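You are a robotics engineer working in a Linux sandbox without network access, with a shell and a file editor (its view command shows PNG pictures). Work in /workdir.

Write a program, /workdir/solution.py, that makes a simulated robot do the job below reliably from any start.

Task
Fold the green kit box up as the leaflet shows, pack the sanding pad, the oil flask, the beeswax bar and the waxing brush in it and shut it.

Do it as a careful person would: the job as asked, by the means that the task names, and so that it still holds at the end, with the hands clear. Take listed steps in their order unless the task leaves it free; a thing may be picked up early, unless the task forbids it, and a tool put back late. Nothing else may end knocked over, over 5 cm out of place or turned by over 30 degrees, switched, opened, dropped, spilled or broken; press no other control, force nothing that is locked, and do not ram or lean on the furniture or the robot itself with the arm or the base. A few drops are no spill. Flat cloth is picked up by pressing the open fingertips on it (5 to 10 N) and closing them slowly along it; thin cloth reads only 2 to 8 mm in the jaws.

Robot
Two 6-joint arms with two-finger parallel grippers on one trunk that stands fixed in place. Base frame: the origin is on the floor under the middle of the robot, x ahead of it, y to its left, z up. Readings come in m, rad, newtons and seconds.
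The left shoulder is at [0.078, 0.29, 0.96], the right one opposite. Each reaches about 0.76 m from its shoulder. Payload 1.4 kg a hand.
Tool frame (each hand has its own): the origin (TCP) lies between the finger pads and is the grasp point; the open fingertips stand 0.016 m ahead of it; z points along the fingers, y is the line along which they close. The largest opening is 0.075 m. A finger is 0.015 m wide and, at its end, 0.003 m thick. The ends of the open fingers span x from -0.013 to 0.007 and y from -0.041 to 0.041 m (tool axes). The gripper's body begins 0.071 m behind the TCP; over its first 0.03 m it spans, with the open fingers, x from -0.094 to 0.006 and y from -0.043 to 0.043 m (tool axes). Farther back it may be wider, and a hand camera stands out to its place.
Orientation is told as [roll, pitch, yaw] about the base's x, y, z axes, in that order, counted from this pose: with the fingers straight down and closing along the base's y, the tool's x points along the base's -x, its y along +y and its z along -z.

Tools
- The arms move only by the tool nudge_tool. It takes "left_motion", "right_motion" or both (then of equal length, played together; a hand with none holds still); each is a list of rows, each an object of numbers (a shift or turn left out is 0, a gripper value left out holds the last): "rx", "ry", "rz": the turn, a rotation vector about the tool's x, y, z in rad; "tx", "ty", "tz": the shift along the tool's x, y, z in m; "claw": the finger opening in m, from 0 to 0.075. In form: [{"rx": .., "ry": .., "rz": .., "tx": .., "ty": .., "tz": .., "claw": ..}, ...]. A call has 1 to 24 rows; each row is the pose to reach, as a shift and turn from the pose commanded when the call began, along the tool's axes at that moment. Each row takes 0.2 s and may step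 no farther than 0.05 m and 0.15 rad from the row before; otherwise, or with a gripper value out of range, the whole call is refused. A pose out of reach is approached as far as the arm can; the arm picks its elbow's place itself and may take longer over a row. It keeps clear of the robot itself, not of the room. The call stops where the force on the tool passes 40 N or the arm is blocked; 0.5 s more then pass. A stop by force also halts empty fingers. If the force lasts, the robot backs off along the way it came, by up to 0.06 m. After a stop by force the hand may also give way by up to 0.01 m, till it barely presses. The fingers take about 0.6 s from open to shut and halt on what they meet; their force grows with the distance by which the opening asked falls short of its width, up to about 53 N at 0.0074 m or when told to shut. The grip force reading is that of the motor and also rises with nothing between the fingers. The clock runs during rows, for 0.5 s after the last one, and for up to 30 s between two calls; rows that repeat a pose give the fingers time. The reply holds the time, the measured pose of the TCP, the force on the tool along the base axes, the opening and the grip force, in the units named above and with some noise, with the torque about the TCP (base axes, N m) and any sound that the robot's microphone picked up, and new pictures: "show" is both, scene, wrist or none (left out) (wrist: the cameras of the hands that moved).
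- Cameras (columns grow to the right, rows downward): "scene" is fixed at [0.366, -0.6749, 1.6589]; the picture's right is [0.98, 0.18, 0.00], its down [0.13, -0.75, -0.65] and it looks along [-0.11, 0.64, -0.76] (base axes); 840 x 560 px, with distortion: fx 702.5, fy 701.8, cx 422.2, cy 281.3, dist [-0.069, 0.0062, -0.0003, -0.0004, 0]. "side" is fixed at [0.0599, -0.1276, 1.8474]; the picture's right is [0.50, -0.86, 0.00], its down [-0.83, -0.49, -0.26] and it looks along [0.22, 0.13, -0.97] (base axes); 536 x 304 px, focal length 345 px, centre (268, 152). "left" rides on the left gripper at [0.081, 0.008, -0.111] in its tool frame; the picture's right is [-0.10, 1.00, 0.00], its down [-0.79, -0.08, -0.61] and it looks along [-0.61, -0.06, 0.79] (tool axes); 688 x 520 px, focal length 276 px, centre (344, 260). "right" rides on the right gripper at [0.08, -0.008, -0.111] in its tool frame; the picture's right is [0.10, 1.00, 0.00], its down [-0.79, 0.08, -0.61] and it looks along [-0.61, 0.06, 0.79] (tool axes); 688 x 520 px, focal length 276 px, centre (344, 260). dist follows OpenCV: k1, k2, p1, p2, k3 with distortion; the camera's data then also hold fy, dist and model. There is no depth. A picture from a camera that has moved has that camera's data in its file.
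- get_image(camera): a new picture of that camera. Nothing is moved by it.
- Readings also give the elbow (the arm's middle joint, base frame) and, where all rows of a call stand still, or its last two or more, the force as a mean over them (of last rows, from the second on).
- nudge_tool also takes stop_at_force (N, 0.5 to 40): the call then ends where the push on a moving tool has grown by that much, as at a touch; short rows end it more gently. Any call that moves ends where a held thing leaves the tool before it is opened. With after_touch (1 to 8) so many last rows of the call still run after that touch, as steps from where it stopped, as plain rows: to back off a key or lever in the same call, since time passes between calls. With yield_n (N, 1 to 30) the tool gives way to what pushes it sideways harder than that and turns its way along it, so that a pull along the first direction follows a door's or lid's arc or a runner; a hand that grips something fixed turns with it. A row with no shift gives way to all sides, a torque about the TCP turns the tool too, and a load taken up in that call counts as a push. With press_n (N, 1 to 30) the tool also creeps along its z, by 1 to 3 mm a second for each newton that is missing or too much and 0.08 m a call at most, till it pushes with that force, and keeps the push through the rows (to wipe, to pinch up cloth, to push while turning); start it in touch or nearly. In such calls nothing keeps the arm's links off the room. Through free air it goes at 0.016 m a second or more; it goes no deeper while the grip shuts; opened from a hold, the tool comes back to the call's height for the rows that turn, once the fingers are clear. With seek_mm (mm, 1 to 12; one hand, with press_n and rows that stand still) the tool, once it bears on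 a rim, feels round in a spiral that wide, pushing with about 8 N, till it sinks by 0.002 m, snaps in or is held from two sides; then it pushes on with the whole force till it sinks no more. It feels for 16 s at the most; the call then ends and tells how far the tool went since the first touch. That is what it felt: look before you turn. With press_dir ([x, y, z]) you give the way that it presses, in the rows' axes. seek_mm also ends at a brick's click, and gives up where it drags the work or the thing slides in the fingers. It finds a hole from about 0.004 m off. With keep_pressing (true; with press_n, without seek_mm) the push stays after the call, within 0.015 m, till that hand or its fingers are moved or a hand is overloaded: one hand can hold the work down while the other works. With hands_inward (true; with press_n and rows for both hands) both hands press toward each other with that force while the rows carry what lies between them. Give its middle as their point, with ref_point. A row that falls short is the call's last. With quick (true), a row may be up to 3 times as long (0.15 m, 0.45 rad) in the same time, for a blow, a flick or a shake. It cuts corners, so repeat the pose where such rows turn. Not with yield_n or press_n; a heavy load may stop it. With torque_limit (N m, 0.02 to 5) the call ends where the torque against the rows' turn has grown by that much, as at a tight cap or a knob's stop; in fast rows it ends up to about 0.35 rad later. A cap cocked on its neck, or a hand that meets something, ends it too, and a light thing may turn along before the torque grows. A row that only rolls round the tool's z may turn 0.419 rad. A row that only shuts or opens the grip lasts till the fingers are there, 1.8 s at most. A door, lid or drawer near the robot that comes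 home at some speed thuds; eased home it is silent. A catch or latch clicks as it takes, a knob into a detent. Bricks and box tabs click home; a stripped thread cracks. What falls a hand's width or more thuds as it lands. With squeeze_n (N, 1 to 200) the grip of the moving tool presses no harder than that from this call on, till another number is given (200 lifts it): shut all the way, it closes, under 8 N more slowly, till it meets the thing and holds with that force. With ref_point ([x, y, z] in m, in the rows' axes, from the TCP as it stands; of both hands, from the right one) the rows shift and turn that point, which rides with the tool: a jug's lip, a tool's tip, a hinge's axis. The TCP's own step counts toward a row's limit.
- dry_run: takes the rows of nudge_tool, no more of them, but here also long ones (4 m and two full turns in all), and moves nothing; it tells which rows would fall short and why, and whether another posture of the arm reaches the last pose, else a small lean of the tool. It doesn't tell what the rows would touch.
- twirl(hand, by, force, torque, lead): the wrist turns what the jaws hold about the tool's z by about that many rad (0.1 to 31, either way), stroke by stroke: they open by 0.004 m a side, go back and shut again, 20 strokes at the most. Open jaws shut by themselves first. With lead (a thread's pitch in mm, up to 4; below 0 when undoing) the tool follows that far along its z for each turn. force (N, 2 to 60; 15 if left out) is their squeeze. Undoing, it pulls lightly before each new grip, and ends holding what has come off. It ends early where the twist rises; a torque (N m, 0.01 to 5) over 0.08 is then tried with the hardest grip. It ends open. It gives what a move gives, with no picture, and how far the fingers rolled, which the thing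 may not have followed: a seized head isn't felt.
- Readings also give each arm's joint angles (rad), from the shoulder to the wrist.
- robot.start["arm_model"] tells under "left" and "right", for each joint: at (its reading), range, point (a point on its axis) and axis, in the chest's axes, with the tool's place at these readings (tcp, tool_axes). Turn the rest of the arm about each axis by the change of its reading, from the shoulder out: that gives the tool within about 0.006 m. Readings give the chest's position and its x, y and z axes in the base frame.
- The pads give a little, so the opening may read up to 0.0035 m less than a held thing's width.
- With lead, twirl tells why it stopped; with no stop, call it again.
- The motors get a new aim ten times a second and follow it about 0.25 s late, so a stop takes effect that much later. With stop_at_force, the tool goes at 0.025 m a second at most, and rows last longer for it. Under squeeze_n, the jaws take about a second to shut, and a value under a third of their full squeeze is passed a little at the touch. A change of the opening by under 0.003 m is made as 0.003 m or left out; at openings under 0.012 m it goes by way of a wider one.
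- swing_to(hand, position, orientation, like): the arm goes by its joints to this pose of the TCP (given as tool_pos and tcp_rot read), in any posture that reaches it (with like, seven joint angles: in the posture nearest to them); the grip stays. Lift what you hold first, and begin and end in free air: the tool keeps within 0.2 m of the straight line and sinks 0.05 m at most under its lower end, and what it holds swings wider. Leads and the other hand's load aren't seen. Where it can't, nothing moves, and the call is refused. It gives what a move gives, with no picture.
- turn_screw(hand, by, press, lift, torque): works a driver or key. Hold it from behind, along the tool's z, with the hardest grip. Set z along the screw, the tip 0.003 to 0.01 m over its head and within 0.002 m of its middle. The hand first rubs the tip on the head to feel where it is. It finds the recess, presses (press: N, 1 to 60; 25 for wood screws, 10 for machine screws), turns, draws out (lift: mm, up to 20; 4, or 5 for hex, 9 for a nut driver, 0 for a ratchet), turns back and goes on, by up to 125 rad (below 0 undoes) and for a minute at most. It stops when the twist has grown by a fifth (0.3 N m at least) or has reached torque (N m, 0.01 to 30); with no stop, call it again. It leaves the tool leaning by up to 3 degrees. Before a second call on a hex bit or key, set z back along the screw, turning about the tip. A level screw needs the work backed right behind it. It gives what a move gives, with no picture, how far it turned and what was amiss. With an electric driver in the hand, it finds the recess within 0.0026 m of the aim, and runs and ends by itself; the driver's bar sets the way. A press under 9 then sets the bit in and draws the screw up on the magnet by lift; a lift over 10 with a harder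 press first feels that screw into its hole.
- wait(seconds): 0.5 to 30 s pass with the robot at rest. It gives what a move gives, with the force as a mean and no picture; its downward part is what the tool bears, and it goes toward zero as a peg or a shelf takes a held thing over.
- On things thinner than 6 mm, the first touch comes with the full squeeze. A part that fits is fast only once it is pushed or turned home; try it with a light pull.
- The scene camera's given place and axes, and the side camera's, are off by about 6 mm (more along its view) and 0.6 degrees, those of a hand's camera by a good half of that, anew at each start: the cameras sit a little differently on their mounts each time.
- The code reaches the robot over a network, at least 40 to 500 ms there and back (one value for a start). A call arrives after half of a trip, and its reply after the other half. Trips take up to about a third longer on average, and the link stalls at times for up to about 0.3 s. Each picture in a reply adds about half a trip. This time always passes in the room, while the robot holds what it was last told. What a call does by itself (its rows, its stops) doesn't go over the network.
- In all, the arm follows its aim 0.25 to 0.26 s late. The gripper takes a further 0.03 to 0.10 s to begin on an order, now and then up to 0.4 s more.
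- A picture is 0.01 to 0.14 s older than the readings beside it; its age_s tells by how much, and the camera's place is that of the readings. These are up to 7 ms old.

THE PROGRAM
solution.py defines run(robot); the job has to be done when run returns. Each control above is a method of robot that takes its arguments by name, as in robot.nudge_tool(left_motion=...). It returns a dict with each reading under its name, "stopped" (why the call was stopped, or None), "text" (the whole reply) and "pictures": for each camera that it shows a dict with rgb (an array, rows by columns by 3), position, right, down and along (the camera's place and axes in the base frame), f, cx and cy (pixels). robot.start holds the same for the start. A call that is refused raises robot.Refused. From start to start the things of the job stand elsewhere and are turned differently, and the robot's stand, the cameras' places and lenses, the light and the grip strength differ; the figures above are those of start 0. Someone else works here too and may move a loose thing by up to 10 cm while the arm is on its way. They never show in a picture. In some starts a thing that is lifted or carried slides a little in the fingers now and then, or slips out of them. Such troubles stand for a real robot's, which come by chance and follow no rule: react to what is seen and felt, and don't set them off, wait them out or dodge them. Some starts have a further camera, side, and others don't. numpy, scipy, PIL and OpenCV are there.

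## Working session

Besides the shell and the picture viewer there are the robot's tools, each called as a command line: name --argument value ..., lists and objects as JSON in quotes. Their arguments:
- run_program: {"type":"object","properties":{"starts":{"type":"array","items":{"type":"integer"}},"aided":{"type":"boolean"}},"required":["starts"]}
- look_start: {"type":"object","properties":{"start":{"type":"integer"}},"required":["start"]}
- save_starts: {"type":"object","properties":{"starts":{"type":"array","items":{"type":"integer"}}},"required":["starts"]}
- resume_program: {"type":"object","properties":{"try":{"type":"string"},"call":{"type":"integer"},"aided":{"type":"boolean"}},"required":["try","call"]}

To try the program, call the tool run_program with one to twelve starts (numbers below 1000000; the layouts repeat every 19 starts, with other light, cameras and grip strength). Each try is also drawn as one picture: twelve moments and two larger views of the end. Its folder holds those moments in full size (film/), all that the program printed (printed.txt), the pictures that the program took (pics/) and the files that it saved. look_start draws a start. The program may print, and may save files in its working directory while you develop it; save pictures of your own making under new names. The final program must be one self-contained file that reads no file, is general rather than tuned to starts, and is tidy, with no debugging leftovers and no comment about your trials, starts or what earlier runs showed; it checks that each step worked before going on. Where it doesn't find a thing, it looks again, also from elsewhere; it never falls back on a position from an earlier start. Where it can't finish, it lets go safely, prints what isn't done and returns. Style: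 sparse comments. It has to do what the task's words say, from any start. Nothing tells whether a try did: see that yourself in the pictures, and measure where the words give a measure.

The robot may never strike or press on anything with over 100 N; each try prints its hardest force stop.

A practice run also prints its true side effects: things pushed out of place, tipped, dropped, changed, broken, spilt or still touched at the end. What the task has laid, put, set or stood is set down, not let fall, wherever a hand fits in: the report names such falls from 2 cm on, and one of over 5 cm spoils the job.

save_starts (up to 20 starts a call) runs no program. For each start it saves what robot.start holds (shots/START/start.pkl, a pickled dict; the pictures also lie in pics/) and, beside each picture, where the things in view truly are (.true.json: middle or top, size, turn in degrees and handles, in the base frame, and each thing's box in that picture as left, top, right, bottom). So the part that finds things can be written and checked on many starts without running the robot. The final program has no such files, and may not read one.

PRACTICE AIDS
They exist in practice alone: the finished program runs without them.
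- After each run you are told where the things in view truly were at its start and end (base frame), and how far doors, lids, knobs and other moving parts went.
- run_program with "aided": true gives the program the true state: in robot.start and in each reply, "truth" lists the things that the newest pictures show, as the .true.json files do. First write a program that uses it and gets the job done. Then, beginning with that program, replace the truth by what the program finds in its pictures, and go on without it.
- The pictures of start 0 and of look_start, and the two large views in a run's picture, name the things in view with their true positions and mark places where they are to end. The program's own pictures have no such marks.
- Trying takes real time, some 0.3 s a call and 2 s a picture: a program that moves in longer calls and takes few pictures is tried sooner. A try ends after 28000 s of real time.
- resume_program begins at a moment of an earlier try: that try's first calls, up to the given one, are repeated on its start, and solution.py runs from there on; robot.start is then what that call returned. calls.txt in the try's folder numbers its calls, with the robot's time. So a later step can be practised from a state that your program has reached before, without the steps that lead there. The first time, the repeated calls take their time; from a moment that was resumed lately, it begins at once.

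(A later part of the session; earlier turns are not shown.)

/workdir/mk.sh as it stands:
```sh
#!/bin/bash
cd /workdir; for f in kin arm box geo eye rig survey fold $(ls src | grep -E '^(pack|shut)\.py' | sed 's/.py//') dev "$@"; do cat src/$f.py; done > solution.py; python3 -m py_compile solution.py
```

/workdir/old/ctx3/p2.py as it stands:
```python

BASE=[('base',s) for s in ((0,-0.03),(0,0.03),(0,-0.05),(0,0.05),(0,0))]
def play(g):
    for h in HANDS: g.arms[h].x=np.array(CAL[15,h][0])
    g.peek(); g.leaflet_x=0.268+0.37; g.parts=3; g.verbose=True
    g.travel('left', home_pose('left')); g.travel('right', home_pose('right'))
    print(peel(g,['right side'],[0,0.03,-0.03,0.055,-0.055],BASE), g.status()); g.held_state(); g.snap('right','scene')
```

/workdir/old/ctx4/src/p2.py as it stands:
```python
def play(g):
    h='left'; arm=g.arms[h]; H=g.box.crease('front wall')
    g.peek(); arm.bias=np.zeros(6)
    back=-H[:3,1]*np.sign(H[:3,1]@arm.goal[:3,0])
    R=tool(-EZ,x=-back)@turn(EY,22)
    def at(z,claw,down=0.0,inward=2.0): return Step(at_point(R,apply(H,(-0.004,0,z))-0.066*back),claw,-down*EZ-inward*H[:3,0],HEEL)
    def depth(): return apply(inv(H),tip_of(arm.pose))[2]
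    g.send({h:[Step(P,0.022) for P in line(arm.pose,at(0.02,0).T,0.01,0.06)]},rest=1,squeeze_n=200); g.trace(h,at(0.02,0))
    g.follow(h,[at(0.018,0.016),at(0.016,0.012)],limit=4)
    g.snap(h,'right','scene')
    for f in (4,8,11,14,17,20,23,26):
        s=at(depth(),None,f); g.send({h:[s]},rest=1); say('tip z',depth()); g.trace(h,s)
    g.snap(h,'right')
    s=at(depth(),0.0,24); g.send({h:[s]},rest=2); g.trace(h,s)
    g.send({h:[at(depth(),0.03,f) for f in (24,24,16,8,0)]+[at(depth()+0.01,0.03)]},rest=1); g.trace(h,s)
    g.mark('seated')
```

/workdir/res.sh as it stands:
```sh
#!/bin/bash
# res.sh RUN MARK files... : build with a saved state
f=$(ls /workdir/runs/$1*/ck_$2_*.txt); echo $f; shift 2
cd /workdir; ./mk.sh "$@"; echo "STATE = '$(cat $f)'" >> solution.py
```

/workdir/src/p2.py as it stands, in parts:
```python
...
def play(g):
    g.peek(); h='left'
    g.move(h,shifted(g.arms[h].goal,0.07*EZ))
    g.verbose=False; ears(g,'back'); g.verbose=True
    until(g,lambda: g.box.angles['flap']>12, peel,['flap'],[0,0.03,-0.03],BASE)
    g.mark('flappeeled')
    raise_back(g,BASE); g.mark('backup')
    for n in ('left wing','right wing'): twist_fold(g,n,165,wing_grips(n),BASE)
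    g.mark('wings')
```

```bash
cd /workdir && cat src/fold.py src/survey.py
```

```text
# ---------------------------------------------------------------- folding
CREASE = 2.3  # N m per radian and metre of crease


def hand_axes(F, tilt, lean, roll, skew=0):
    """Pointing at a panel that lies flat in F, tilted over its crease and leaning along it; at roll 0 the jaws close across it."""
    return F[:3, :3] @ turn(EY, -tilt) @ turn(EZ, skew) @ turn(EX, -lean) @ turn(EZ, roll) @ tool(-EZ, x=EY)


def finger_points(claw, side):
    sides = (1, -1) if side == 0 else (side,)
    return np.vstack([(EDGES + [0, claw / 2, 0]) * [1, s, 1] for s in sides])


def against(box, name, R, along, overlap, side=0, back=0.0, flank=True):
    """The pose in which a finger of the shut hand (side 0: both) touches a panel's outer face, its tip that far from the free edge,
    and the place on the panel where it touches. With flank, a panel that has not come upright yet is met by the finger's flank on its edge.
    """
    F, panel = box.frames[name], PANELS[name]
    out, normal = F[:3, 0], F[:3, 2]
    edge = apply(F, (panel.length, along, -CARD / 2))
    if flank and normal[2] > 0:
        tip, away = edge - EZ * min(overlap, edge[2] - TABLE - 0.003), np.cross(F[:3, 1], EZ)
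    else:
        tip, away = edge - overlap * out, -normal
    T = at_point(R, tip, (0.002, 0, TIP_Z))
    p = (apply(T, finger_points(0, side)) - edge) @ F[:3, :3]
    depth = p[:, 2] / -(away @ normal)
    reach = p[:, 0] + depth * (away @ out)
    on = (reach < 0.001) & (p[:, 1] + along > panel.low[1]) & (p[:, 1] + along < panel.high[1])
    first = np.argmax(np.where(on, depth, -1 - reach))
    return shifted(T, away * (back + depth[first])), (panel.length + reach[first], along + p[first, 1])


def pushing(box, name, T, load):
    """A step that pushes a panel on, slanting toward its crease while it lies low so that its edge stays on the finger."""
    F = box.frames[name]
    return Step(T, 0.0, box=box, normal=F[:3, 2], load=load, slant=F[:3, 2] - F[:3, 0] * np.interp(F[2, 2], (0.2, 0.9), (0.1, 1.0)))


def hold_steps(box, option, force=20.0):
    name, spot, heading, lean, roll = option
    R = turn(EZ, heading) @ turn(EY, lean) @ turn(EZ, roll) @ DOWN
    own = (0.007 if R[2, 0] < 0 else -0.003, 0, TIP_Z)
    return [Step(at_point(R, apply(box.frames[name], (*spot, CARD / 2)), own), 0.0, -force * EZ, own)]


def hold_options(hand, box, holds):
    options = []
    for rank, (name, spot) in enumerate(holds):
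        way = BASES[hand] - apply(box.frames[name], (*spot, 0))
        home = deg(np.arctan2(way[1], way[0]))
        options += [(0.4 * rank + (swing / 60) ** 2 + ((lean - 38) / 16) ** 2 + (roll % 180 != 0) * 0.3, (name, spot, round(home + swing), lean, roll))
                    for swing, lean, roll in product(range(-80, 81, 20), (15, 28, 38, 46), range(0, 360, 45))]
    return options


def take_hold(rig, hand, step):
    rig.travel(hand, shifted(step.T, 0.012 * EZ), 0.0)
    rig.send({hand: [Step(step.T, 0.0, step.push * part, step.point) for part in (0, 0.2, 0.5, 0.8, 1)]}, rest=1)
    rig.holder, rig.holding = hand, step


def let_go(rig):
    if rig.holder:
        hand, step = rig.holder, rig.holding
        rig.holder = None
        rig.send({hand: [Step(step.T, 0.0, step.push * part, step.point) for part in (0.6, 0.3, 0)] + [Step(shifted(step.T, z * EZ)) for z in (0.01, 0.03)]})


def assign(rig, what, options, steps_of, holds):
    """Chooses which hand does a job and how, and has the other one hold the box down."""
    box, plans = rig.box, []
    if rig.holder and rig.held in holds:
        hand = other(rig.holder)
        option, cost = rig.choose(hand, options, steps_of, rig.spheres(rig.holder))
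        plans.append((cost - 3, hand, option, None))
    for hand in HANDS:
        ceiling = min([HOPELESS] + [plan[0] for plan in plans])
        option, cost = rig.choose(hand, options, steps_of, None, ceiling)
        if option is None:
            continue
        helper = other(hand)
        hold, _ = rig.choose(helper, hold_options(helper, box, holds), lambda o: hold_steps(box, o), rig.swept(hand, steps_of(option)), 400)
        if hold is None:
            continue
        steps = hold_steps(box, hold)
        option, cost = rig.choose(hand, options, steps_of, rig.swept(helper, steps))
        plans.append((cost + rig.cost(helper, steps, None) + 0.4 * holds.index(hold[:2]), hand, option, hold))
    cost, hand, option, hold = min(plans, key=lambda plan: plan[0], default=(0, None, None, None))
    if option is None:
        raise Trouble(f'no way to {what}')
    if hold:
        let_go(rig)
        step, = hold_steps(box, hold)
        if gaps_between(rig.spheres(hand), rig.swept(other(hand), [step])).min() < 0.08:
            rig.travel(hand, home_pose(hand))
        take_hold(rig, other(hand), step)
        rig.held = hold[:2]
    rig.planned(hand, what, (option, hold), cost, lambda _: steps_of(option))
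    return hand, option


def approach(rig, hand, pose_of, claw):
    """Travels to a pose close to the work, looks from there, and makes up for what that shows."""
    rig.travel(hand, pose_of(), claw)
    rig.sight.loosen(0.002)
    rig.look(hand)
    rig.follow(hand, [Step(pose_of())], limit=3)


def peel(rig, names, places, holds, down=14.0, squeeze=8.0, inward=6.0):
    """Lifts a low panel's edge: one fingertip rests on the card inside the crease, the other pinches the edge up."""
    length = sum(PANELS[name].length for name in names)
    rest = sum(rig.box.angles[name] for name in names)

    def grip(option, angle, inside=min(0.016, 0.069 - length), pin=None):
        along, lean, roll, skew, _ = option
        H = rig.box.crease(names[0])
        span = np.array([inside + length * np.cos(rad(angle)) + 0.005 * (angle == 0), length * np.sin(rad(angle))])
        R = hand_axes(H, deg(np.arctan2(span[1], span[0])) - 3, lean, roll, skew)
        width = min(OPEN, np.linalg.norm(span) / np.cos(rad(skew)))
        own = np.array([0.007 if R[2, 0] < -0.02 else -0.003, np.sign(-R[:, 1] @ H[:3, 0]) * width / 2, TIP_Z])
        pin = apply(H, (-inside, along, CARD / 2)) if pin is None else pin
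        point = own * [1, np.interp(angle, (0, 6), (0.3, 1)), 1] + R[2] * span[1]
        push = -down * EZ - inward * H[:3, 0] * np.interp(angle, (0, 50), (1, 0.8))
        return Step(at_point(R, pin, own), width, push, point, rig.box.folded({name: (rest + angle) / len(names) for name in names})), own

    options = [(i * 0.2 + (lean / 25) ** 2 + (skew / 7) ** 2 + ((50 - top) / 12) ** 2, (along, lean, roll, skew, top))
               for (i, along), lean, roll, skew, top in product(enumerate(places), (0, 15, -15, 28, -28, 38, -38), (0, 180), (0, 10, -10, 18, -18), (50, 43, 36, 29))]
    hand, option = assign(rig, 'lift the ' + names[-1], options, lambda o: [grip(o, angle)[0] for angle in (0, o[-1])], holds)
    arm, top = rig.arms[hand], option[-1]
    approach(rig, hand, lambda: shifted(grip(option, 0)[0].T, (0.012 + length * np.sin(rad(rest))) * EZ), grip(option, 0)[0].claw)
    start, own = grip(option, 0)
    rig.follow(hand, [Step(shifted(start.T, z * EZ)) for z in (0.005, 0.003)], limit=3)
    rig.send({hand: [Step(start.T, None, -part * down * EZ, start.point) for part in (0.15, 0.4, 0.7, 1)] + [start]}, rest=1)
    rig.trace(hand, start)
    rig.send({hand: [Step(start.T, 0.0, start.push, start.point)]}, squeeze_n=squeeze)
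    rig.trace(hand, start)
    pin = apply(arm.pose, own * [1, arm.width / start.claw, 1])
    pin[2] = TABLE + CARD
    inside = max(0.0, arm.width * np.cos(rad(option[3])) - length + 0.002)
    for angles in np.array_split(np.linspace(0, top, top // 3)[1:], 2):
        steps = [grip(option, angle, inside, pin)[0] for angle in angles]
        rig.send({hand: [Step(step.T, None, step.push, step.point) for step in steps]})
        rig.trace(hand, steps[-1])
        if arm.width < length - 0.012:
            break
    last = steps[-1]
    rig.send({hand: [Step(last.T, OPEN, -0.6 * down * EZ, own)] * 2}, squeeze_n=200)
    rig.ease(hand, [Step(last.T, None, -0.3 * down * EZ, own), Step(last.T), Step(shifted(last.T, 0.015 * EZ))])
    rig.sight.expect({name: kept_angle((rest + angles[-1] - 4) / len(names)) for name in names}, 6)
    rig.snap(hand, 'scene')


def overhang(R, F):
    """How far the shut fingers' flank that faces the crease hangs over."""
    p = finger_points(0, 0) @ R.T
    low, high = p[p[:, 2] < p[:, 2].min() + 0.005], p[p[:, 2] < p[:, 2].min() + 0.025]
    return deg(np.arctan2((low @ F[:3, 0]).min() - (high @ F[:3, 0]).min(), 0.02))


def fold_over(rig, name, top, places, holds):
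    """Pushes a raised panel over with the shut fingers, then lets it spring back to what it keeps."""
    panel = PANELS[name]
    H, rest = rig.box.crease(name), rig.box.angles[name]
    deep = 0.38 * panel.length
    first = min(deep, panel.length * np.sin(rad(rest)) - 0.003)

    def push(option, angle, back=0.0):
        along, tilt, lean, roll = option
        now = rig.box.folded({name: angle})
        overlap = np.interp(angle, (55, 90), (first, deep))
        T, _ = against(now, name, hand_axes(H, tilt, lean, roll), along, overlap, back=back)
        moment = CREASE * panel.width * rad(angle - max(rest, kept_angle(angle)))
        return pushing(now, name, T, moment / (panel.length - overlap * (angle > 85)))

    hang = {pose: overhang(hand_axes(H, *pose), H) for pose in product((-25, -15, -5, 5, 15, 25), (0, 15, -15, 30, -30, 42, -42), range(0, 360, 45))}
    options = [(i * 0.2 + (max(0, h + 5) / 12) ** 2 + (pose[0] / 30) ** 2 + (pose[1] / 30) ** 2 + (pose[2] % 90 != 0) * 0.3, (along, *pose))
               for i, along in enumerate(places) for pose, h in hang.items() if h < 45]
    hand, option = assign(rig, 'fold the ' + name, options, lambda o: [push(o, rest, 0.008), push(o, 80), push(o, top)], holds)
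    approach(rig, hand, lambda: shifted(push(option, rest, 0.008).T, 0.008 * EZ), 0.0)
    rig.follow(hand, [Step(push(option, rest, 0.006).T)] * 2, limit=3)
    angles = np.linspace(rest, top, int((top - rest) / 9) + 2)
    rig.follow(hand, [push(option, angle, -0.002 * (angle < 45)) for angle in angles] + [push(option, top)])
    kept = kept_angle(top)
    rig.ease(hand, [push(option, angle) for angle in np.linspace(top, kept - 10, 12)] + [push(option, kept - 10, 0.006)], rows=8)
    rig.sight.expect({name: kept}, 6)


def fold_ear(rig, name, holds, top=157):
    """One finger sweeps the ear in, the other backs the side wall, and the jaws close the fold."""
    rest, upward = rig.box.angles[name], np.sign(rig.box.crease(name)[2, 1])

    def touch(option, angle, back=0.0):
        tilts, lean, side = option
        wall = rig.box.frames[PANELS[name].parent]
        tilt = rad(np.interp(angle, (20, 110), tilts))
        R = tool(-wall[:3, 0] * np.cos(tilt) - wall[:3, 2] * np.sin(tilt), y=side * wall[:3, 2]) @ turn(EY, lean)
        overlap = np.interp(angle, (80, 150), (0.016, 0.026))
        return against(rig.box.folded({name: angle}), name, R, -0.009 * upward, overlap, side, back, flank=False)

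    def push(option, angle, back=0.0):
        T, side, wall = touch(option, angle, back)[0], option[2], rig.box.frames[PANELS[name].parent]
        behind = (apply(T, finger_points(0, -side)[::4]) - wall[:3, 3]) @ wall[:3, :3]
        claw = np.clip(behind[behind[:, 0] < 0.053, 2].max() + CARD / 2 + np.interp(angle, (90, 130), (0.006, 0)), 0, OPEN) if angle > 15 else 0.0
        return Step(T @ frame(p=(0, -side * claw / 2, 0)), claw, box=rig.box.folded({name: angle}))

    def tipping(option, angle):
        """A touch high up and near the crease would tip the side wall instead of turning the ear."""
        out, along = touch(option, angle)[1]
        return (0.027 + upward * along) / max(out, 0.005) * np.cos(rad(angle))

    options = [((first / 25) ** 2 + (last / 8) ** 2 + (lean / 25) ** 2 + sum((tipping(option, angle) / 0.9) ** 4 for angle in (25, 50)), option)
               for first, last, lean, side in product((-10, 0, 15, 30), (0, 8, 16), (0, 12, -12, 24, -24, 34, -34), (1, -1))
               for option in [((first, last), lean, side)]]
    hand, option = assign(rig, 'fold the ' + name, options, lambda o: [push(o, rest, 0.012), push(o, 50), push(o, 100), push(o, top)], holds)
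    approach(rig, hand, lambda: push(option, rest, 0.012).T, 0.0)
    angles = np.linspace(rest, top, int((top - rest) / 15) + 2)
    rig.follow(hand, [push(option, angle) for angle in angles] + [push(option, top)], limit=6)
    kept = kept_angle(top)
    rig.ease(hand, [push(option, angle) for angle in np.linspace(top, kept - 8, 10)])
    rig.sight.expect({name: kept}, 6)


FRONT = ('front wall', 'wall top', 'inner wall')


def roll_front(rig, holds):
    """Pushes the front wall up by its inner wall, rolls that over the ears and pinches its tabs home."""
    box = rig.box
    H = box.crease('front wall')
    rest = sum(box.angles[name] for name in FRONT)
    first = min(0.012, apply(box.frames['inner wall'], (0.052, 0, -CARD / 2))[2] - TABLE - 0.003)

    # how far the three creases are bent in all, and of that the front wall and the wall top
    path = np.array([(rest, box.angles['front wall'], box.angles['wall top']), (86, 16, 14), (100, 38, 10), (136, 74, 10), (180, 79, 12), (215, 84, 16), (245, 88, 33), (266, 90, 53)])

    def state(total):
        wall, top = (np.interp(total, path[:, 0], path[:, i]) for i in (1, 2))
        return rig.box.folded({'front wall': wall, 'wall top': top, 'inner wall': total - wall - top})

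    def push(option, total, back=0.0):
        along, tilt, lean, roll, steep = option
        now = state(total)
        R = hand_axes(H, np.interp(total, (50, 135, 185, 225, 270), (tilt, -steep, -steep, -8, 8)), lean, roll)
        side = np.sign(-R[:, 1] @ H[:3, 0])
        T, _ = against(now, 'inner wall', R, along, np.interp(total, (55, 90), (first, 0.012)), side, back, flank=total < 90)
        claw = np.interp(total, (100, 135), (0, 0.058))
        if total > 140:
            claw = min(0.058, trailing_gap(now, T, side) + np.interp(total, (175, 200), (0.005, 0)))
        wall = now.frames['front wall']
        force = -wall[:3, 0] * np.interp(total, (rest, 45, 86, 100, 136, 155, 200, 270), (0, 5, 4.5, 3, 3, 5.5, 6, 2)) + wall[:3, 2] * np.interp(total, (86, 100, 136, 155), (0, 1.5, 1.5, 0))
        return Step(T @ frame(p=(0, -side * claw / 2, 0)), claw, force, (0, side * claw / 2, TIP_Z), now)

    def trailing_gap(now, T, side):
        F = now.frames['front wall']
        p = (apply(T, finger_points(0, -side)) - F[:3, 3]) @ F[:3, :3]
        way = -side * T[:3, 1] @ F[:3, :3]
        gap = (p[:, 2] + CARD / 2) / -way[2]
        reach = p[:, 0] + gap * way[0]
        return max(0.0, gap[reach < max(0.0545, reach.min() + 0.001)].max())

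    options = [((along / 0.02) ** 2 + ((tilt + 15) / 12) ** 2 + (lean / 18) ** 2 + ((28 - steep) / 8) ** 2, (along, tilt, lean, roll, steep))
               for along, tilt, lean, roll, steep in product((0, 0.015, -0.015), (-15, -5, 5, 15), (0, 12, -12, 24, -24), (0, 180), (28, 20))]
    hand, option = assign(rig, 'fold the front wall', options, lambda o: [push(o, rest, 0.008)] + [push(o, total) for total in (100, 139, 180, 220, 266)], holds)
    approach(rig, hand, lambda: shifted(push(option, rest, 0.008).T, 0.008 * EZ), 0.0)
    rig.follow(hand, [Step(push(option, rest, 0.006).T)] * 2, limit=3)
    totals = np.r_[np.linspace(rest, 86, 9), 90, 95, np.arange(100, 136, 9), np.arange(136, 267, 10)]
    rig.follow(hand, [push(option, total, -0.002 * (total < 45)) for total in totals], limit=5)
    rig.sight.expect({name: 90 for name in PANELS if 'side' in name or 'front ear' in name or name in FRONT}, 1)
    rig.mark('rolled')
    seat_tabs(rig, hand)


HEEL = np.array([-0.085, 0, -0.071])


def seat_tabs(rig, hand, lean=24, force=25):
    """With the double wall between the jaws, the hand leans till its heel bears on the wall's top, and presses."""
    arm, H = rig.arms[hand], rig.box.crease('front wall')
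    back = -H[:3, 1] * np.sign(H[:3, 1] @ arm.goal[:3, 0])
    R = tool(-EZ, x=-back) @ turn(EY, lean)
    T = at_point(R, apply(H, (-0.0035, 0, 0.058)) + 0.05 * back, HEEL)
    say('heel z', apply(T, HEEL)[2] - TABLE, 'tip', tip_of(T)[2] - TABLE, 'reach', rig.reach_cost(hand, T), rig.room_cost(hand, Step(T, 0.012), arm.joints_for(T)[0], rig.spheres(other(hand))), {k: round(v * 1000) for k, v in rig.tight.items()})
    rig.ease(hand, [Step(P, 0.014) for P in line(arm.pose, T, 0.01, 0.06)])
    rig.trace(hand, Step(T, point=HEEL)); rig.snap(hand, other(hand), 'scene')
    for k in range(3):
        rig.send({hand: [Step(T, 0.012, -force * part * EZ, HEEL) for part in (0.25, 0.5, 0.75, 1)[3 * (k > 0):]]}, rest=1)
        rig.trace(hand, Step(T, point=HEEL))
        T = shifted(T, EZ * min(0, (apply(arm.pose, HEEL) - apply(T, HEEL))[2]))
    rig.snap(hand, other(hand), 'scene')
    rig.send({hand: [Step(T, 0.0, -force * EZ, HEEL)]}, rest=3)
    rig.trace(hand, Step(T, point=HEEL))
    rig.send({hand: [Step(T, 0.03, -force * part * EZ, HEEL) for part in (1, 1, 0.6, 0.3, 0)] + [Step(shifted(T, 0.01 * EZ))]})
    rig.trace(hand, Step(T, point=HEEL))


# ---------------------------------------------------------------- getting to know the place
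def find_box(rig, pictures):
    sight = rig.sight
    sight.locate([(picture, sight.camera(picture.camera)) for picture in pictures])
    return max([sight.fit(picture) for picture in sorted(pictures, key=lambda picture: picture.camera in HANDS)])


def find_leaflet(rig, pictures):
    """The pose of the leaflet, from the line along which table turns into paper; None if that isn't seen."""
    cell, length = 0.004, 105
    near = rig.box.pose[0, 3] + 0.05
    grid = np.stack(np.meshgrid(np.arange(0, 0.3, cell), np.arange(-0.45, 0.45, cell), [0], indexing='ij'), -1)[:, :, 0]
    best = (0.08, None)
    for yaw in range(-12, 13):
        F = frame(turn(EZ, yaw), (near, rig.box.pose[1, 3], TABLE))
        votes, weights = 0, 0.2
        for picture in pictures:
            uv = picture.project(rig.sight.camera(picture.camera), apply(F, grid.reshape(-1, 3))).reshape(*grid.shape[:2], 2)
            red, green, blue = (sample(picture.rgb[..., i], uv) + 5 for i in range(3))
            pale, clear = blue / np.maximum(red, green), sample(picture.clear, uv)
            weight = clear[4:] * clear[:-4] * (1 if picture.camera == 'scene' else 0.3)
            votes += weight * np.clip(np.minimum(np.log(blue[4:] / blue[:-4]), 2 * (pale[4:] - pale[:-4])), -0.1, 0.3)
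            weights += weight
        score = cv2.blur(votes / weights, (length, 3), borderType=cv2.BORDER_CONSTANT) * (1 - grid[2:-2, :, 0])
        i, j = np.unravel_index(score.argmax(), score.shape)
        if score[i, j] > best[0]:
            best = score[i, j], frame(turn(EZ, yaw) @ turn(EY, 33), apply(F, grid[i + 2, j]))
    return best[1]


def viewing(hand, target, option):
    swing, lean, roll, distance = option
    way = BASES[hand] - target
    R = turn(EZ, deg(np.arctan2(way[1], way[0])) + swing) @ turn(EY, lean) @ turn(EZ, 180 - swing + roll) @ DOWN
    return at_point(R, target, (-0.01, 0, distance))


def calibrate(rig, hand):
    """The hand looks at the blank in several postures, which shows how far its readings are off."""
    s = 1 if hand == 'left' else -1
    for spot, wish in (((0, -0.03), (0, 0, 0)), ((0, -0.08), (-50 * s, 35, -70 * s)), ((0, -0.03), (0, 35, 0)), ((0, 0), (55 * s, 35, 80 * s)), ((0, -0.03), (0, 12, 95 * s))):
        target = apply(rig.box.pose, (*spot, 0))
        options = [(((np.array(change) / (25, 10, 25, 0.03)) ** 2).sum(), np.r_[wish, 0.11] + change)
                   for change in product((0, 25, -25), (0, 10, 20), (0, 25, -25), (0, 0.04))]
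        option, _ = rig.choose(hand, options, lambda o: [Step(viewing(hand, target, o), OPEN)], rig.spheres(other(hand)), 12, True)
        if option is not None:
            rig.travel(hand, viewing(hand, target, option), OPEN)
            rig.look(hand)
```

```bash
cd /workdir && cat src/eye.py
```

```text
# ---------------------------------------------------------------- pictures
GREEN = 0.09


def cam_pose(data):
    u, _, v = np.linalg.svd(np.c_[data['right'], data['down'], data['along']])
    return frame(u @ v, data['position'])


class Picture:
    def __init__(self, camera, data):
        self.camera = camera
        self.focal = np.array([data['f'], data.get('fy', data['f'])])
        self.centre = np.array([data['cx'], data['cy']]) - 0.5
        self.dist = np.array(data.get('dist', np.zeros(5)), float)
        self.rgb = cv2.GaussianBlur(np.asarray(data['rgb'], np.float32), (0, 0), 0.7)
        red, green, blue = self.rgb.transpose(2, 0, 1)
        self.green = (green - np.maximum(red, 0.85 * blue)) / (cv2.GaussianBlur(green + red, (0, 0), 5) + 10)
        self.clear = np.ones(self.green.shape, np.float32)

    def project(self, C, pts):
        q = (np.asarray(pts) - C[:3, 3]) @ C[:3, :3]
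        x, y = (q[:, :2] / np.maximum(q[:, 2:], 1e-3)).T
        r2, k = np.minimum(x * x + y * y, 2.0), self.dist
        scale = 1 + k[0] * r2 + k[1] * r2 * r2
        return np.c_[x * scale + 2 * k[2] * x * y + k[3] * (r2 + 2 * x * x), y * scale + k[2] * (r2 + 2 * y * y) + 2 * k[3] * x * y] * self.focal + self.centre

    def on_plane(self, C, uv, z):
        flat = cv2.undistortPoints(((np.asarray(uv, float) - self.centre) / self.focal).reshape(-1, 1, 2), np.eye(3), self.dist)[:, 0]
        rays = np.c_[flat, np.ones(len(flat))] @ C[:3, :3].T
        return C[:3, 3] + rays * ((z - C[2, 3]) / np.minimum(rays[:, 2], -1e-6))[:, None]

    def hide(self, C, spheres, margin):
        depth = (spheres[:, :3] - C[:3, 3]) @ C[:3, 2]
        reach = np.linalg.norm(spheres[:, :3] - C[:3, 3], axis=1)
        for uv, r, d, far in zip(self.project(C, spheres[:, :3]), spheres[:, 3] + margin, depth, reach):
            if d > max(1.2 * r, 0.4 * far):
                cv2.circle(self.clear, tuple(int(a) for a in uv), int(self.focal[0] * r * far / d / np.sqrt(d * d - r * r)) + 1, 0, -1)


def sample(image, uv, outside=0.0):
    return map_coordinates(image, [uv[..., 1], uv[..., 0]], order=1, cval=outside)


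# ---------------------------------------------------------------- the box's edges in a picture
NAMES = list(PANELS)
SLOTS = [np.array([(32 * s, 65.5), (32 * s, 69.8), (68.3 * s, 69.8), (68.3 * s, 65.5)]) / 1000 for s in (1, -1)]


def within(outline, point):
    return cv2.pointPolygonTest(np.float32(outline[:, :2]), (float(point[0]), float(point[1])), False) >= 0


def cut_edges():
    """Points along the card's cut edges, their outward directions (both in their panel's frame) and their panels."""
    flats = [apply(panel.flat, panel.outline) for panel in PANELS.values()]
    found = []
    for index, outline in list(enumerate(flats)) + [(0, np.c_[slot, np.full(4, CARD / 2)]) for slot in SLOTS]:
        own, hole = inv(PANELS[NAMES[index]].flat), outline is not flats[index]
        for a, b in zip(outline, np.roll(outline, -1, 0)):
            length = np.linalg.norm(b - a)
            out = np.cross(b - a, EZ) / length
            out *= -1 if within(outline, (a + b) / 2 + 0.0005 * out) != hole else 1
            for t in np.linspace(0.004, length - 0.004, int(length / 0.006)):
                p = a + (b - a) * t / length
                tab = NAMES[index] == 'inner wall' and out[1] > 0.9 and 0.031 < abs(p[0]) < 0.069
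                if hole or not (tab or any(within(flat, p + 0.0012 * out) for flat in flats)):
                    found.append((apply(own, p), own[:3, :3] @ out, index))
    return map(np.array, zip(*found))


def lineage(name):
    return [] if name is None else lineage(PANELS[name].parent) + [name]


EDGE_AT, EDGE_OUT, EDGE_PANEL = cut_edges()
CARRIES = np.array([[hinge in lineage(name) for hinge in NAMES[1:]] for name in NAMES])
HULLS = [ConvexHull(panel.outline[:, :2]).equations for panel in PANELS.values()]


def first_hit(box, eye, pts, owner):
    """How far along the rays to the points (1: at the point) they meet a panel other than their own."""
    hit = np.full(len(pts), np.inf)
    for index, F in enumerate(box.frames.values()):
        start, rays = (eye - F[:3, 3]) @ F[:3, :3], (pts - eye) @ F[:3, :3]
        t = (np.sign(start[2]) * CARD / 3 - start[2]) / (rays[:, 2] + 1e-12)
        inside = ((start[:2] + t[:, None] * rays[:, :2]) @ HULLS[index][:, :2].T + HULLS[index][:, 2]).max(1) < 0
        hit = np.where(inside & (t > 0) & (owner != index), np.minimum(hit, t), hit)
    return hit


def visible_edges(picture, C, box, panels=None):
    """Where green card should end in the picture: the points, their pixels, the outward directions there, and their panels."""
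    pick = np.isin(EDGE_PANEL, [NAMES.index(name) for name in panels or NAMES])
    owner, eye = EDGE_PANEL[pick], C[:3, 3]
    F = np.array(list(box.frames.values()))[owner]
    pts = np.einsum('nij,nj->ni', F[:, :3, :3], EDGE_AT[pick]) + F[:, :3, 3]
    out = np.einsum('nij,nj->ni', F[:, :3, :3], EDGE_OUT[pick])
    face = F[:, :3, 2] * np.sign(((eye - pts) * F[:, :3, 2]).sum(1))[:, None]
    pts += face * CARD / 2
    uv = picture.project(C, pts)
    along = picture.project(C, pts + 0.001 * np.cross(out, face)) - uv
    across = np.c_[along[:, 1], -along[:, 0]] / (np.linalg.norm(along, axis=1)[:, None] + 1e-9)
    per_mm = ((picture.project(C, pts + 0.001 * out) - uv) * across).sum(1)
    across *= np.sign(per_mm)[:, None]
    cut = ((picture.project(C, pts - CARD * face) - uv) * across).sum(1)
    step = out * np.minimum(0.002 / (np.abs(per_mm) + 1e-9), 0.01)[:, None]
    seen = (first_hit(box, eye, pts - step, owner) > 1) & (np.abs(per_mm) > 0.2) & (np.linalg.norm(along, axis=1) > 0.15)
    seen &= (first_hit(box, eye, pts + step, owner) > np.where(cut > 1.3, 1, 99)) & ((pts - eye) @ C[:3, 2] > 0.03)
    seen &= (sample(picture.clear, uv + 4 * across) > 0.99) & (sample(picture.clear, uv - 4 * across) > 0.99)
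    return pts[seen], uv[seen], across[seen], owner[seen]


def find_edges(picture, uv, across, reach):
    """The offset from each pixel, within its reach, at which the green ends; NaN where it doesn't."""
    offsets = np.arange(-int(np.max(reach, initial=0)) - 2.5, int(np.max(reach, initial=0)) + 3, 0.5)
    at = uv[:, None] + offsets[:, None] * across[:, None]
    green = sample(picture.green, at)
    drop = (green[:, :-4] - green[:, 4:]) * (green[:, :-4] > GREEN / 2) * (green[:, 4:] < 0.7 * green[:, :-4]) * (sample(picture.clear, at[:, 4:]) > 0.99)
    share = np.abs(offsets[2:-2]) / (np.reshape(reach, (-1, 1)) + 0.5)
    best = np.clip((np.minimum(drop, 0.12 + 0.1 * drop) * (1 - 0.5 * share) * (share <= 1)).argmax(1), 3, len(offsets) - 8)
    rows = np.arange(len(uv))[:, None]
    peak = (green[:, :-4] - green[:, 4:])[rows, best[:, None] + np.arange(-3, 4)].clip(1e-3) ** 3
    offset = offsets[2:-2][best] + peak @ np.arange(-1.5, 2, 0.5) / peak.sum(1)
    return np.where(drop[rows[:, 0], best] > 0.05, offset, np.nan)


def edge_slopes(picture, C, box, pts, across, owner):
    """How the edges shift in the picture with the camera's pose, the box's pose and its folds."""
    q = (pts - C[:3, 3]) @ C[:3, :3]
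    own = np.c_[across, -(across * q[:, :2]).sum(1) / q[:, 2]] * picture.focal[0] / q[:, 2:]
    world = own @ C[:3, :3].T
    F = np.array(list(box.frames.values()))[1:]
    folds = -np.einsum('nhi,hi->nh', np.cross(pts[:, None] - F[:, :3, 3], world[:, None]), F[:, :3, 1]) * CARRIES[owner] * rad(1)
    return np.c_[np.cross(own, q), -own, world[:, :2], np.cross(pts - box.pose[:3, 3], world)[:, 2], folds]


def fingertip(picture, uv):
    """The pixel of a fingertip that stands out against the green near uv, or None."""
    zoom, half = 4, 16
    grid = np.stack(np.meshgrid(*2 * [np.arange(-half, half, 1 / zoom)]), -1) + uv
    green = sample(picture.green, grid)
    around = np.median(green[:6 * zoom])
    count, parts = cv2.connectedComponents(np.uint8(green < (around + np.percentile(green[-3 * zoom:], 10)) / 2))
    if around < GREEN or count != 2 or not parts[-1].any() or parts[0].any() or parts[:half * zoom, [0, -1]].any():
        return None
    top = parts.any(1).argmax()
    return np.array([grid[top:top + 2 * zoom][parts[top:top + 2 * zoom] > 0][:, 0].mean(), grid[top, 0, 1]])


def twist(v):
    return frame(expm(v[:3]), v[3:6])


def box_at(v):
    return Box(frame(expm(EZ * v[2]), (v[0], v[1], TABLE)), zip(NAMES, np.r_[0, v[3:]]))


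class Sight:
    """One running estimate of both arms' calibration, the fixed cameras' mounts, and the box's pose and folds."""
    PARTS = {'left': slice(0, 22), 'right': slice(22, 44), 'scene': slice(44, 50), 'side': slice(50, 56)}
    BOX = 56

    def __init__(self, arms, pictures):
        self.arms = arms
        self.mounts = {name: cam_pose(data) for name, data in pictures.items() if name not in HANDS}
        self.x = np.r_[PRIOR_MEAN, PRIOR_MEAN, np.zeros(12 + 2 + len(NAMES))]
        self.cov = np.diag(np.r_[PRIOR_SD, PRIOR_SD, ([0.008] * 3 + [0.006, 0.006, 0.012]) * 2, 0.02, 0.02, 0.06, np.full(len(NAMES) - 1, 0.1)] ** 2)
        self.known = None, None
        for hand in HANDS:
            arms[hand].x = self.x[self.PARTS[hand]]

    @property
    def box(self):
        if not np.array_equal(self.known[0], self.x[self.BOX:]):
            self.known = self.x[self.BOX:].copy(), box_at(self.x[self.BOX:])
        return self.known[1]

    def expect(self, angles, doubt=3.0):
        for name, angle in angles.items():
            i = self.BOX + 2 + NAMES.index(name)
            self.x[i], self.cov[i], self.cov[:, i] = angle, 0, 0
            self.cov[i, i] = doubt ** 2

    def loosen(self, shift):
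        self.cov[self.BOX:self.BOX + 3, self.BOX:self.BOX + 3] += np.diag([1, 1, 50]) * shift ** 2

    def drift(self, hand):
        """A new posture brings errors of its own."""
        i = self.PARTS[hand].start + np.arange(10, 16)
        self.cov[i, i] += np.repeat([0.0006, 0.0005], 3) ** 2

    def camera(self, name, x=None):
        x = (self.x if x is None else x)[self.PARTS[name]]
        if name not in HANDS:
            return self.mounts[name] @ twist(x)
        arm = self.arms[name]
        return arm.true_pose(arm.q, arm.lag, x) @ arm.camera_mount(x)

    def slopes(self, name, measure):
        base = measure(self.x)
        out = np.zeros((len(base), len(self.x)))
        for i in np.arange(len(self.x))[self.PARTS[name]]:
            out[:, i] = (measure(self.x + 1e-5 * (np.arange(len(self.x)) == i)) - base) / 1e-5
        return out

    def prepare(self, name, data):
        picture, C = Picture(name, data), self.camera(name)
        for hand, arm in self.arms.items():
            spheres = arm_spheres(hand, arm.pose, arm.width, arm.q)
            picture.hide(C, spheres[SETBACK < 0.1] if hand == name else spheres, 0.005 if hand == name else 0.015)
        picture.shake = 0.05
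        if name in HANDS:
            picture.clear[345:, 140:580] = 0
            picture.shake = 0.4 + 0.4 * np.linalg.norm(self.arms[name].strain)
        return picture

    def see_fingers(self, picture):
        arm = self.arms[picture.camera]
        for side in (1, -1) if arm.width > 0.03 else (0,) if arm.width < 0.001 else ():
            def pixel(x):
                return picture.project(arm.camera_mount(x[self.PARTS[arm.hand]]), [APEX + [0, side * (arm.width / 2 + APEX_Y), 0]])[0]
            uv = fingertip(picture, pixel(self.x))
            if uv is not None:
                H, miss = self.slopes(arm.hand, pixel), uv - pixel(self.x)
                weight = np.linalg.inv(H @ self.cov @ H.T + np.eye(2))
                if miss @ weight @ miss < 14:
                    self.x += self.cov @ H.T @ weight @ miss
                    self.cov -= self.cov @ H.T @ weight @ H @ self.cov

    def fit(self, picture, panels=None, commit=True):
        """Lays the box's edges onto the picture; where most of them are found there, the estimate takes that up."""
        C0 = self.camera(picture.camera)

        def offset(x):
            D = inv(C0) @ self.camera(picture.camera, x)
            return np.r_[logm(D[:3, :3]), D[:3, 3]]
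        H = np.vstack([self.slopes(picture.camera, offset), np.eye(len(self.x))[self.BOX:]])
        prior = H @ self.cov @ H.T
        prior[:6, :6] += np.diag(np.repeat([0.004, 0.001], 3) * picture.shake) ** 2
        z, info = np.zeros(len(H)), np.linalg.inv(prior)
        for scale in 3 * 0.62 ** np.arange(8):
            C, box = C0 @ twist(z), box_at(self.x[self.BOX:] + z[6:])
            pts, uv, across, owner = visible_edges(picture, C, box, panels)
            if len(pts) < 15:
                return 0.0
            J = edge_slopes(picture, C, box, pts, across, owner)
            reach = np.clip(scale * np.sqrt(((J @ prior) * J).sum(1)), 3, 60)
            miss = find_edges(picture, uv, across, reach)
            ok = np.isfinite(miss)
            noise = 1.0 + 0.0005 * picture.focal[0] / ((pts[ok] - C[:3, 3]) @ C[:3, 2])
            goal = miss[ok] + J[ok] @ z
            for width in (0.6, 0.3, 0.2):
                weight = 1 / (noise ** 2 + (0.3 * reach[ok]) ** 2) / (1 + ((goal - J[ok] @ z) / (width * reach[ok] + 0.5 * noise)) ** 2) ** 2
                cov = np.linalg.inv(info + (J[ok].T * weight) @ J[ok])
                z = cov @ (J[ok].T * weight) @ goal
        found = (np.abs(goal - J[ok] @ z) < noise).sum() / len(pts)
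        self.last = (C0 @ twist(z), box_at(self.x[self.BOX:] + z[6:]), len(pts), z @ info @ z)
        if found > 0.6 and commit:
            gain = self.cov @ H.T @ info
            self.x += gain @ z
            self.cov -= gain @ (prior - cov) @ gain.T
            self.cov = (self.cov + self.cov.T) / 2
        return found

    def locate(self, pictures):
        """Searches the whole table for the box, folded as it is thought to be."""
        cell, pad = 0.005, 70
        xs, ys = np.arange(-pad, 110 + pad) * cell + 0.15, np.arange(-pad, 170 + pad) * cell - 0.3
        box = self.box.moved(np.eye(4))
        pts = np.vstack([apply(box.frames[name], [(x, y, 0) for x in np.arange(p.low[0] + 0.004, p.high[0], 0.02) for y in np.arange(p.low[1] + 0.004, p.high[1], 0.02)
                                                 if within(p.outline, (x, y))]) for name, p in PANELS.items()])
        level = np.round(pts[:, 2] / 0.015).astype(int)
        layers = {}
        for k in set(level):
            grid = np.stack(np.meshgrid(xs, ys, [TABLE + CARD + 0.015 * k], indexing='ij'), -1).reshape(-1, 3)
            votes = [sample(np.clip(picture.green / GREEN - 1, -1, 0.5) * picture.clear, picture.project(C, grid)) * (0.4 if picture.camera in HANDS else 1)
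                     for picture, C in pictures]
            layers[k] = sum(votes).reshape(len(xs), len(ys))
        best = (-np.inf,)
        for yaw in rad(np.arange(0, 360, 3)):
            cells = np.round(pts @ expm(EZ * yaw).T / cell).astype(int) + pad
            score = sum(layers[k][i:i + 110, j:j + 170] for k, (i, j, _) in zip(level, cells))
            i, j = np.unravel_index(score.argmax(), score.shape)
            best = max(best, (score[i, j], xs[pad + i], ys[pad + j], yaw))
        self.x[self.BOX:self.BOX + 3] = best[1:]
        self.loosen(0.012)


APEX, APEX_Y = np.array([0.004, 0, TIP_Z]), 0.0024
```

```bash
cd /workdir && cat runs/032*/log.txt; ls runs/032*/ runs/032*/pics | head -40
```

```text
  SOUND ['heard: click, click']
TROUBLE a pose is out of the left arm's reach
END 346 540.1 fw=90 wt=85 iw=95 ls=89 lfe=90 rs=89 rfe=90 rbe=-8 | 0.442 0.068 166
runs/032_start15/:
calls.txt
film
film.png
log.pkl
log.txt
printed.txt
record.pkl
solution.pyls: cannot access 'runs/032*/pics': No such file or directory
```

View /workdir/runs/032_start15/film.png

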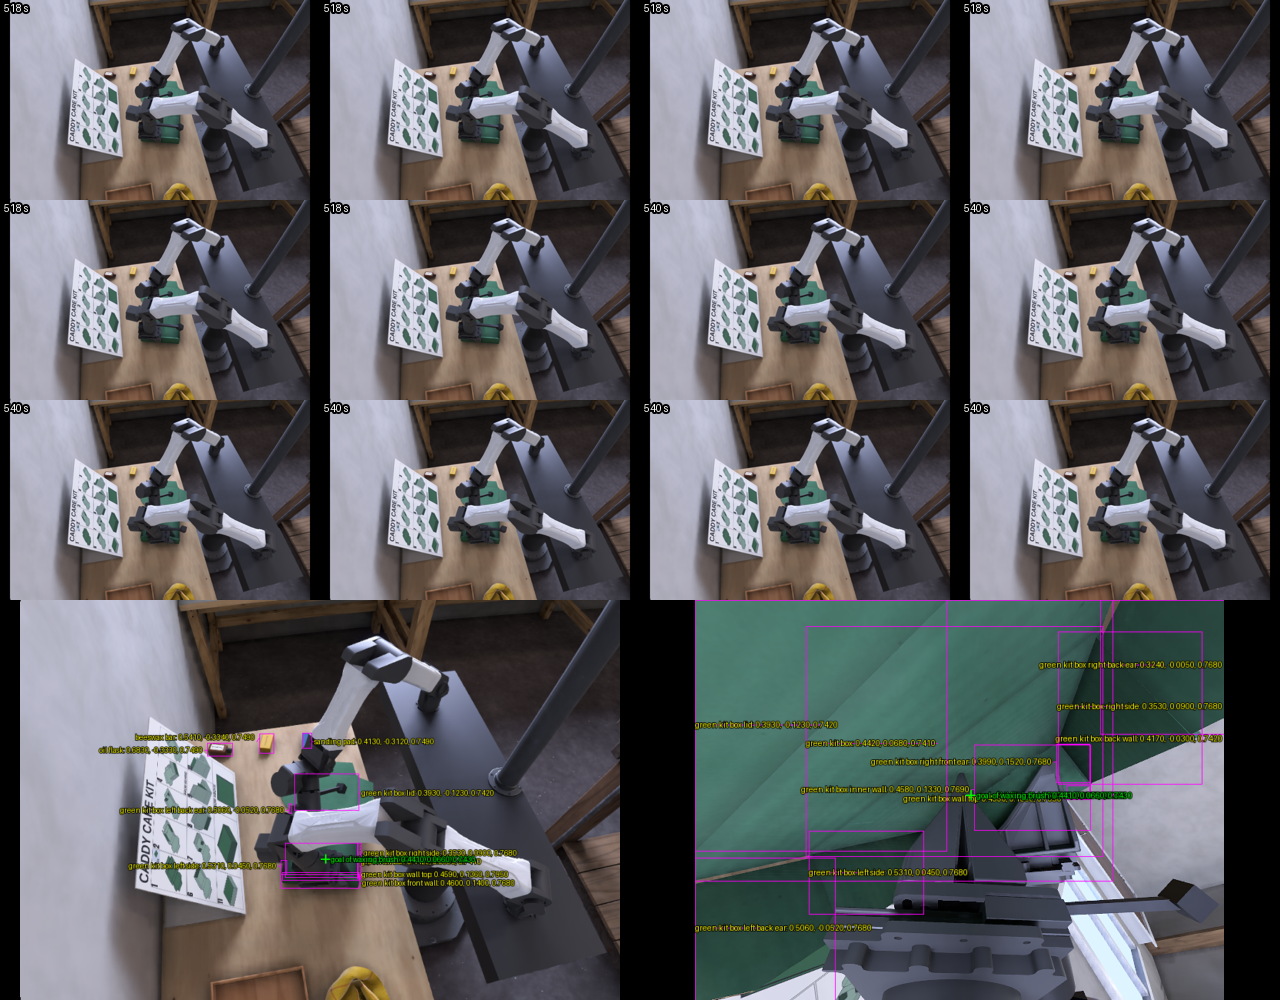

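```bash
cd /workdir && sed -i "s|g.move(h,shifted(g.arms\[h\].goal,0.07\*EZ))|g.travel(h,home_pose(h)); say('travel',g.travel_cost); g.snap('scene'); g.peek(); say(g.status())|" src/p2.py && ./res.sh 031_start15 seated p1 p2
```

```text
/workdir/runs/031_start15/ck_seated_346.txt
```

resume_program --try "031_start15" --call 346 --aided true

```text
start 15: the program ran to its end; ended at 638 s after 60 calls; force stops 0; side effects: care box is still touched; care box inner is still touched; picture: runs/033_start15/film.png
truly, at the start (base frame, m): green kit box middle [0.437, 0.067, 0.741], turned 166.0 degrees; sanding pad middle [0.413, -0.312, 0.749], turned 79.0 degrees; green kit box inside top [0.437, 0.066, 0.743], turned 166.0 degrees; oil flask middle [0.683, -0.333, 0.749], turned 162.0 degrees; beeswax bar middle [0.541, -0.334, 0.749], turned 72.0 degrees; waxing brush middle [0.314, -0.339, 0.749], turned -85.0 degrees; green kit box right back ear middle [0.298, -0.001, 0.741], turned to 0.0 degrees (shut 90.0, open 0.0); green kit box right lid wing middle [0.285, -0.1, 0.741], turned to 0.0 degrees (shut 90.0, open 0.0); green kit box right side middle [0.322, 0.096, 0.741], turned to 0.0 degrees (shut 90.0, open 0.0); green kit box lid flap middle [0.368, -0.211, 0.741], turned to 0.0 degrees (shut 90.0, open 0.0); green kit box back wall middle [0.413, -0.031, 0.741], turned to -0.0 degrees (shut 90.0, open 0.0); green kit box lid middle [0.39, -0.123, 0.741], turned to -0.0 degrees (shut 90.0, open 0.0); green kit box right front ear middle [0.347, 0.193, 0.741], turned to -0.0 degrees (shut 90.0, open 0.0); green kit box left lid wing middle [0.493, -0.152, 0.741], turned to 0.0 degrees (shut 90.0, open 0.0); green kit box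 left back ear middle [0.527, -0.058, 0.741], turned to 0.0 degrees (shut 90.0, open 0.0); green kit box front wall middle [0.461, 0.165, 0.741], turned to -0.0 degrees (shut 90.0, open 0.0)
truly, at the end (base frame, m): green kit box middle [0.444, 0.067, 0.741], turned 166.0 degrees; sanding pad middle [0.413, -0.312, 0.749], turned 79.0 degrees; green kit box inside top [0.444, 0.065, 0.743], turned 166.0 degrees; oil flask middle [0.683, -0.333, 0.749], turned 162.0 degrees; beeswax bar middle [0.541, -0.334, 0.749], turned 72.0 degrees; waxing brush middle [0.314, -0.339, 0.749], turned -85.0 degrees; green kit box inner wall middle [0.461, 0.132, 0.769], turned to 94.7 degrees (shut 90.0, open 0.0); green kit box lid flap middle [0.373, -0.21, 0.748], turned to 16.5 degrees (shut 90.0, open 0.0); green kit box front wall middle [0.463, 0.139, 0.768], turned to 89.5 degrees (shut 90.0, open 0.0); green kit box wall top middle [0.462, 0.136, 0.795], turned to 84.5 degrees (shut 90.0, open 0.0); green kit box right front ear middle [0.401, 0.151, 0.768], turned to 89.6 degrees (shut 90.0, open 0.0); green kit box right side middle [0.355, 0.09, 0.768], turned to 89.0 degrees (shut 90.0, open 0.0); green kit box lid middle [0.395, -0.123, 0.742], turned to -0.1 degrees (shut 90.0, open 0.0); green kit box left side middle [0.533, 0.044, 0.768], turned to 89.1 degrees (shut 90.0, open 0.0); green kit box right back ear middle [0.366, 0.013, 0.768], turned to 87.8 degrees (shut 90.0, open 0.0); green kit box left back ear middle [0.487, -0.018, 0.768], turned to 87.7 degrees (shut 90.0, open 0.0)
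truly, parts that move: green kit box right back ear turns from 90 (shut) to 0 (open) degrees: 0 at the start, -8.4 to 160.9 on the way, 87.8 at the end; green kit box right lid wing turns from 90 (shut) to 0 (open) degrees: 0 at the start, 0 to 0 on the way, 0 at the end; green kit box right side turns from 90 (shut) to 0 (open) degrees: 0 at the start, 0 to 89.1 on the way, 89 at the end; green kit box lid flap turns from 90 (shut) to 0 (open) degrees: 0 at the start, 0 to 42.1 on the way, 16.5 at the end; green kit box back wall turns from 90 (shut) to 0 (open) degrees: -0 at the start, -0 to 0.2 on the way, 0.1 at the end; green kit box lid turns from 90 (shut) to 0 (open) degrees: -0 at the start, -0.2 to -0 on the way, -0.1 at the end; green kit box right front ear turns from 90 (shut) to 0 (open) degrees: -0 at the start, -0 to 89.6 on the way, 89.6 at the end; green kit box left lid wing turns from 90 (shut) to 0 (open) degrees: 0 at the start, 0 to 0 on the way, -0 at the end
TROUBLE no way to raise the back wall
```

```bash
cd /workdir && cat runs/033*/log.txt | cut -c1-260
```

```text
  SOUND ['heard: click, click']
travel 1.3694735193260295
fw=90 wt=85 iw=95 ls=89 lfe=90 rs=89 rfe=90 rbe=-8 | 0.442 0.068 166
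   holder left tip err [-12.5   2.6  -5. ] load [  0.3  -0.1 -18.2] F [-1.7  1.6 26. ]
r fold the right back ear (((-10, 0), -34, -1), ('base', (0, 0.03), 132, 38, 180)) cost 3.3 reach 0.0 {'arm': -9}
  354 look right 0.75 [ 2.6 -3.5 -1.5] fw=90 wt=85 iw=95 ls=89 lfe=90 rs=89 rfe=90 rbe=-8 | 0.440 0.069 166  TRUE fw=90 wt=85 iw=95 ls=89 lfe=90 rs=89 rfe=90 rbe=-8 | 0.442 0.068 166
=> fw=90 wt=85 iw=95 ls=89 lfe=90 rs=89 rfe=90 rbe=88 | 0.443 0.067 166
   holder left tip err [-10.5   4.1  -5. ] load [ -0.1   0.  -17.8] F [-3.   2.2 26.1]
r fold the left back ear (((-10, 0), -34, 1), None) cost -0.4 reach 0.0 {}
  374 look right 0.87 [ -5.9  -3.6 -10.7] fw=90 wt=85 iw=95 ls=89 lfe=90 rs=89 rfe=90 rbe=88 | 0.442 0.069 166  TRUE fw=90 wt=85 iw=95 ls=89 lfe=90 lbe=-4 rs=89 rfe=90 rbe=88 | 0.443 0.067 166
=> fw=90 wt=84 iw=95 ls=89 lfe=90 lbe=88 rs=89 rfe=90 rbe=88 | 0.443 0.067 166
MARK backears 391 t 611.9 fw=90 wt=84 iw=95 ls=89 lfe=90 lbe=88 rs=89 rfe=90 rbe=88 | 0.443 0.067 166
   holder left tip err [-10.5   2.3  -4.5] load [ -0.6   0.5 -17.1] F [-3.4  2.1 25.7]
r lift the flap ((0, 0, 180, 0, 50), None) cost -2.6 reach 0.0 {}
  393 look right 0.89 [ 1.   2.3 -0.8] fw=90 wt=84 iw=95 ls=89 lfe=90 lbe=88 rs=89 rfe=90 rbe=88 | 0.442 0.066 166  TRUE fw=90 wt=84 iw=95 ls=89 lfe=90 lbe=88 rs=89 rfe=90 rbe=88 | 0.444 0.067 166
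   394 r  err [-5.3 -7.1 -1.9] load [-0.1  1.3  2.9] w 66/-1 g 0 fw=90 wt=84 iw=95 ls=89 lfe=90 lbe=88 rs=89 rfe=90 rbe=88 | 0.444 0.067 166
   395 r  err [ 1.8 -0.7  4.6] load [-0.4  1.4  0.1] w 66/-1 g 0 fw=90 wt=84 iw=95 ls=89 lfe=90 lbe=88 rs=89 rfe=90 rbe=88 | 0.444 0.067 166
   396 r  err [ 0.1 -0.9 -0.2] load [-0.3  1.5  0.6] w 66/-1 g 0 fw=90 wt=84 iw=95 ls=89 lfe=90 lbe=88 rs=89 rfe=90 rbe=88 | 0.444 0.067 166
   397 r  err [ 0.6  0.5 -0.7] load [ -0.2   6.6 -12. ] w 66/65 g 2 fw=90 wt=84 iw=95 ls=89 lfe=90 lbe=88 rs=89 rfe=90 rbe=88 | 0.444 0.067 166
   398 r  err [ 1.   2.6 -0.9] load [  0.    6.3 -12.1] w 58/65 g 6 fw=90 wt=84 iw=95 ls=89 lfe=90 lbe=88 rs=89 rfe=90 rbe=88 | 0.444 0.067 166
   399 r fl:27 err [-0.2 -0.4 -2.7] load [ -0.5   4.7 -14.8] w 52/59 g 8 fw=90 wt=84 iw=95 fl=25 ls=89 lfe=90 lbe=88 rs=89 rfe=90 rbe=88 | 0.444 0.067 166
   400 r fl:50 err [-0.8 -5.1 -5.2] load [ -1.6   4.6 -14.4] w 43/56 g 5 fw=90 wt=84 iw=95 fl=42 ls=89 lfe=90 lbe=88 rs=89 rfe=90 rbe=88 | 0.444 0.067 166
=> fw=90 wt=84 iw=95 fl=16 ls=89 lfe=90 lbe=88 rs=89 rfe=90 rbe=88 | 0.444 0.067 166
MARK flappeeled 406 t 636.4 fw=90 wt=84 iw=95 fl=16 ls=89 lfe=90 lbe=88 rs=89 rfe=90 rbe=88 | 0.444 0.067 166
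TROUBLE no way to raise the back wall
END 406 636.4 fw=90 wt=84 iw=95 fl=16 ls=89 lfe=90 lbe=88 rs=89 rfe=90 rbe=88 | 0.444 0.067 166
```

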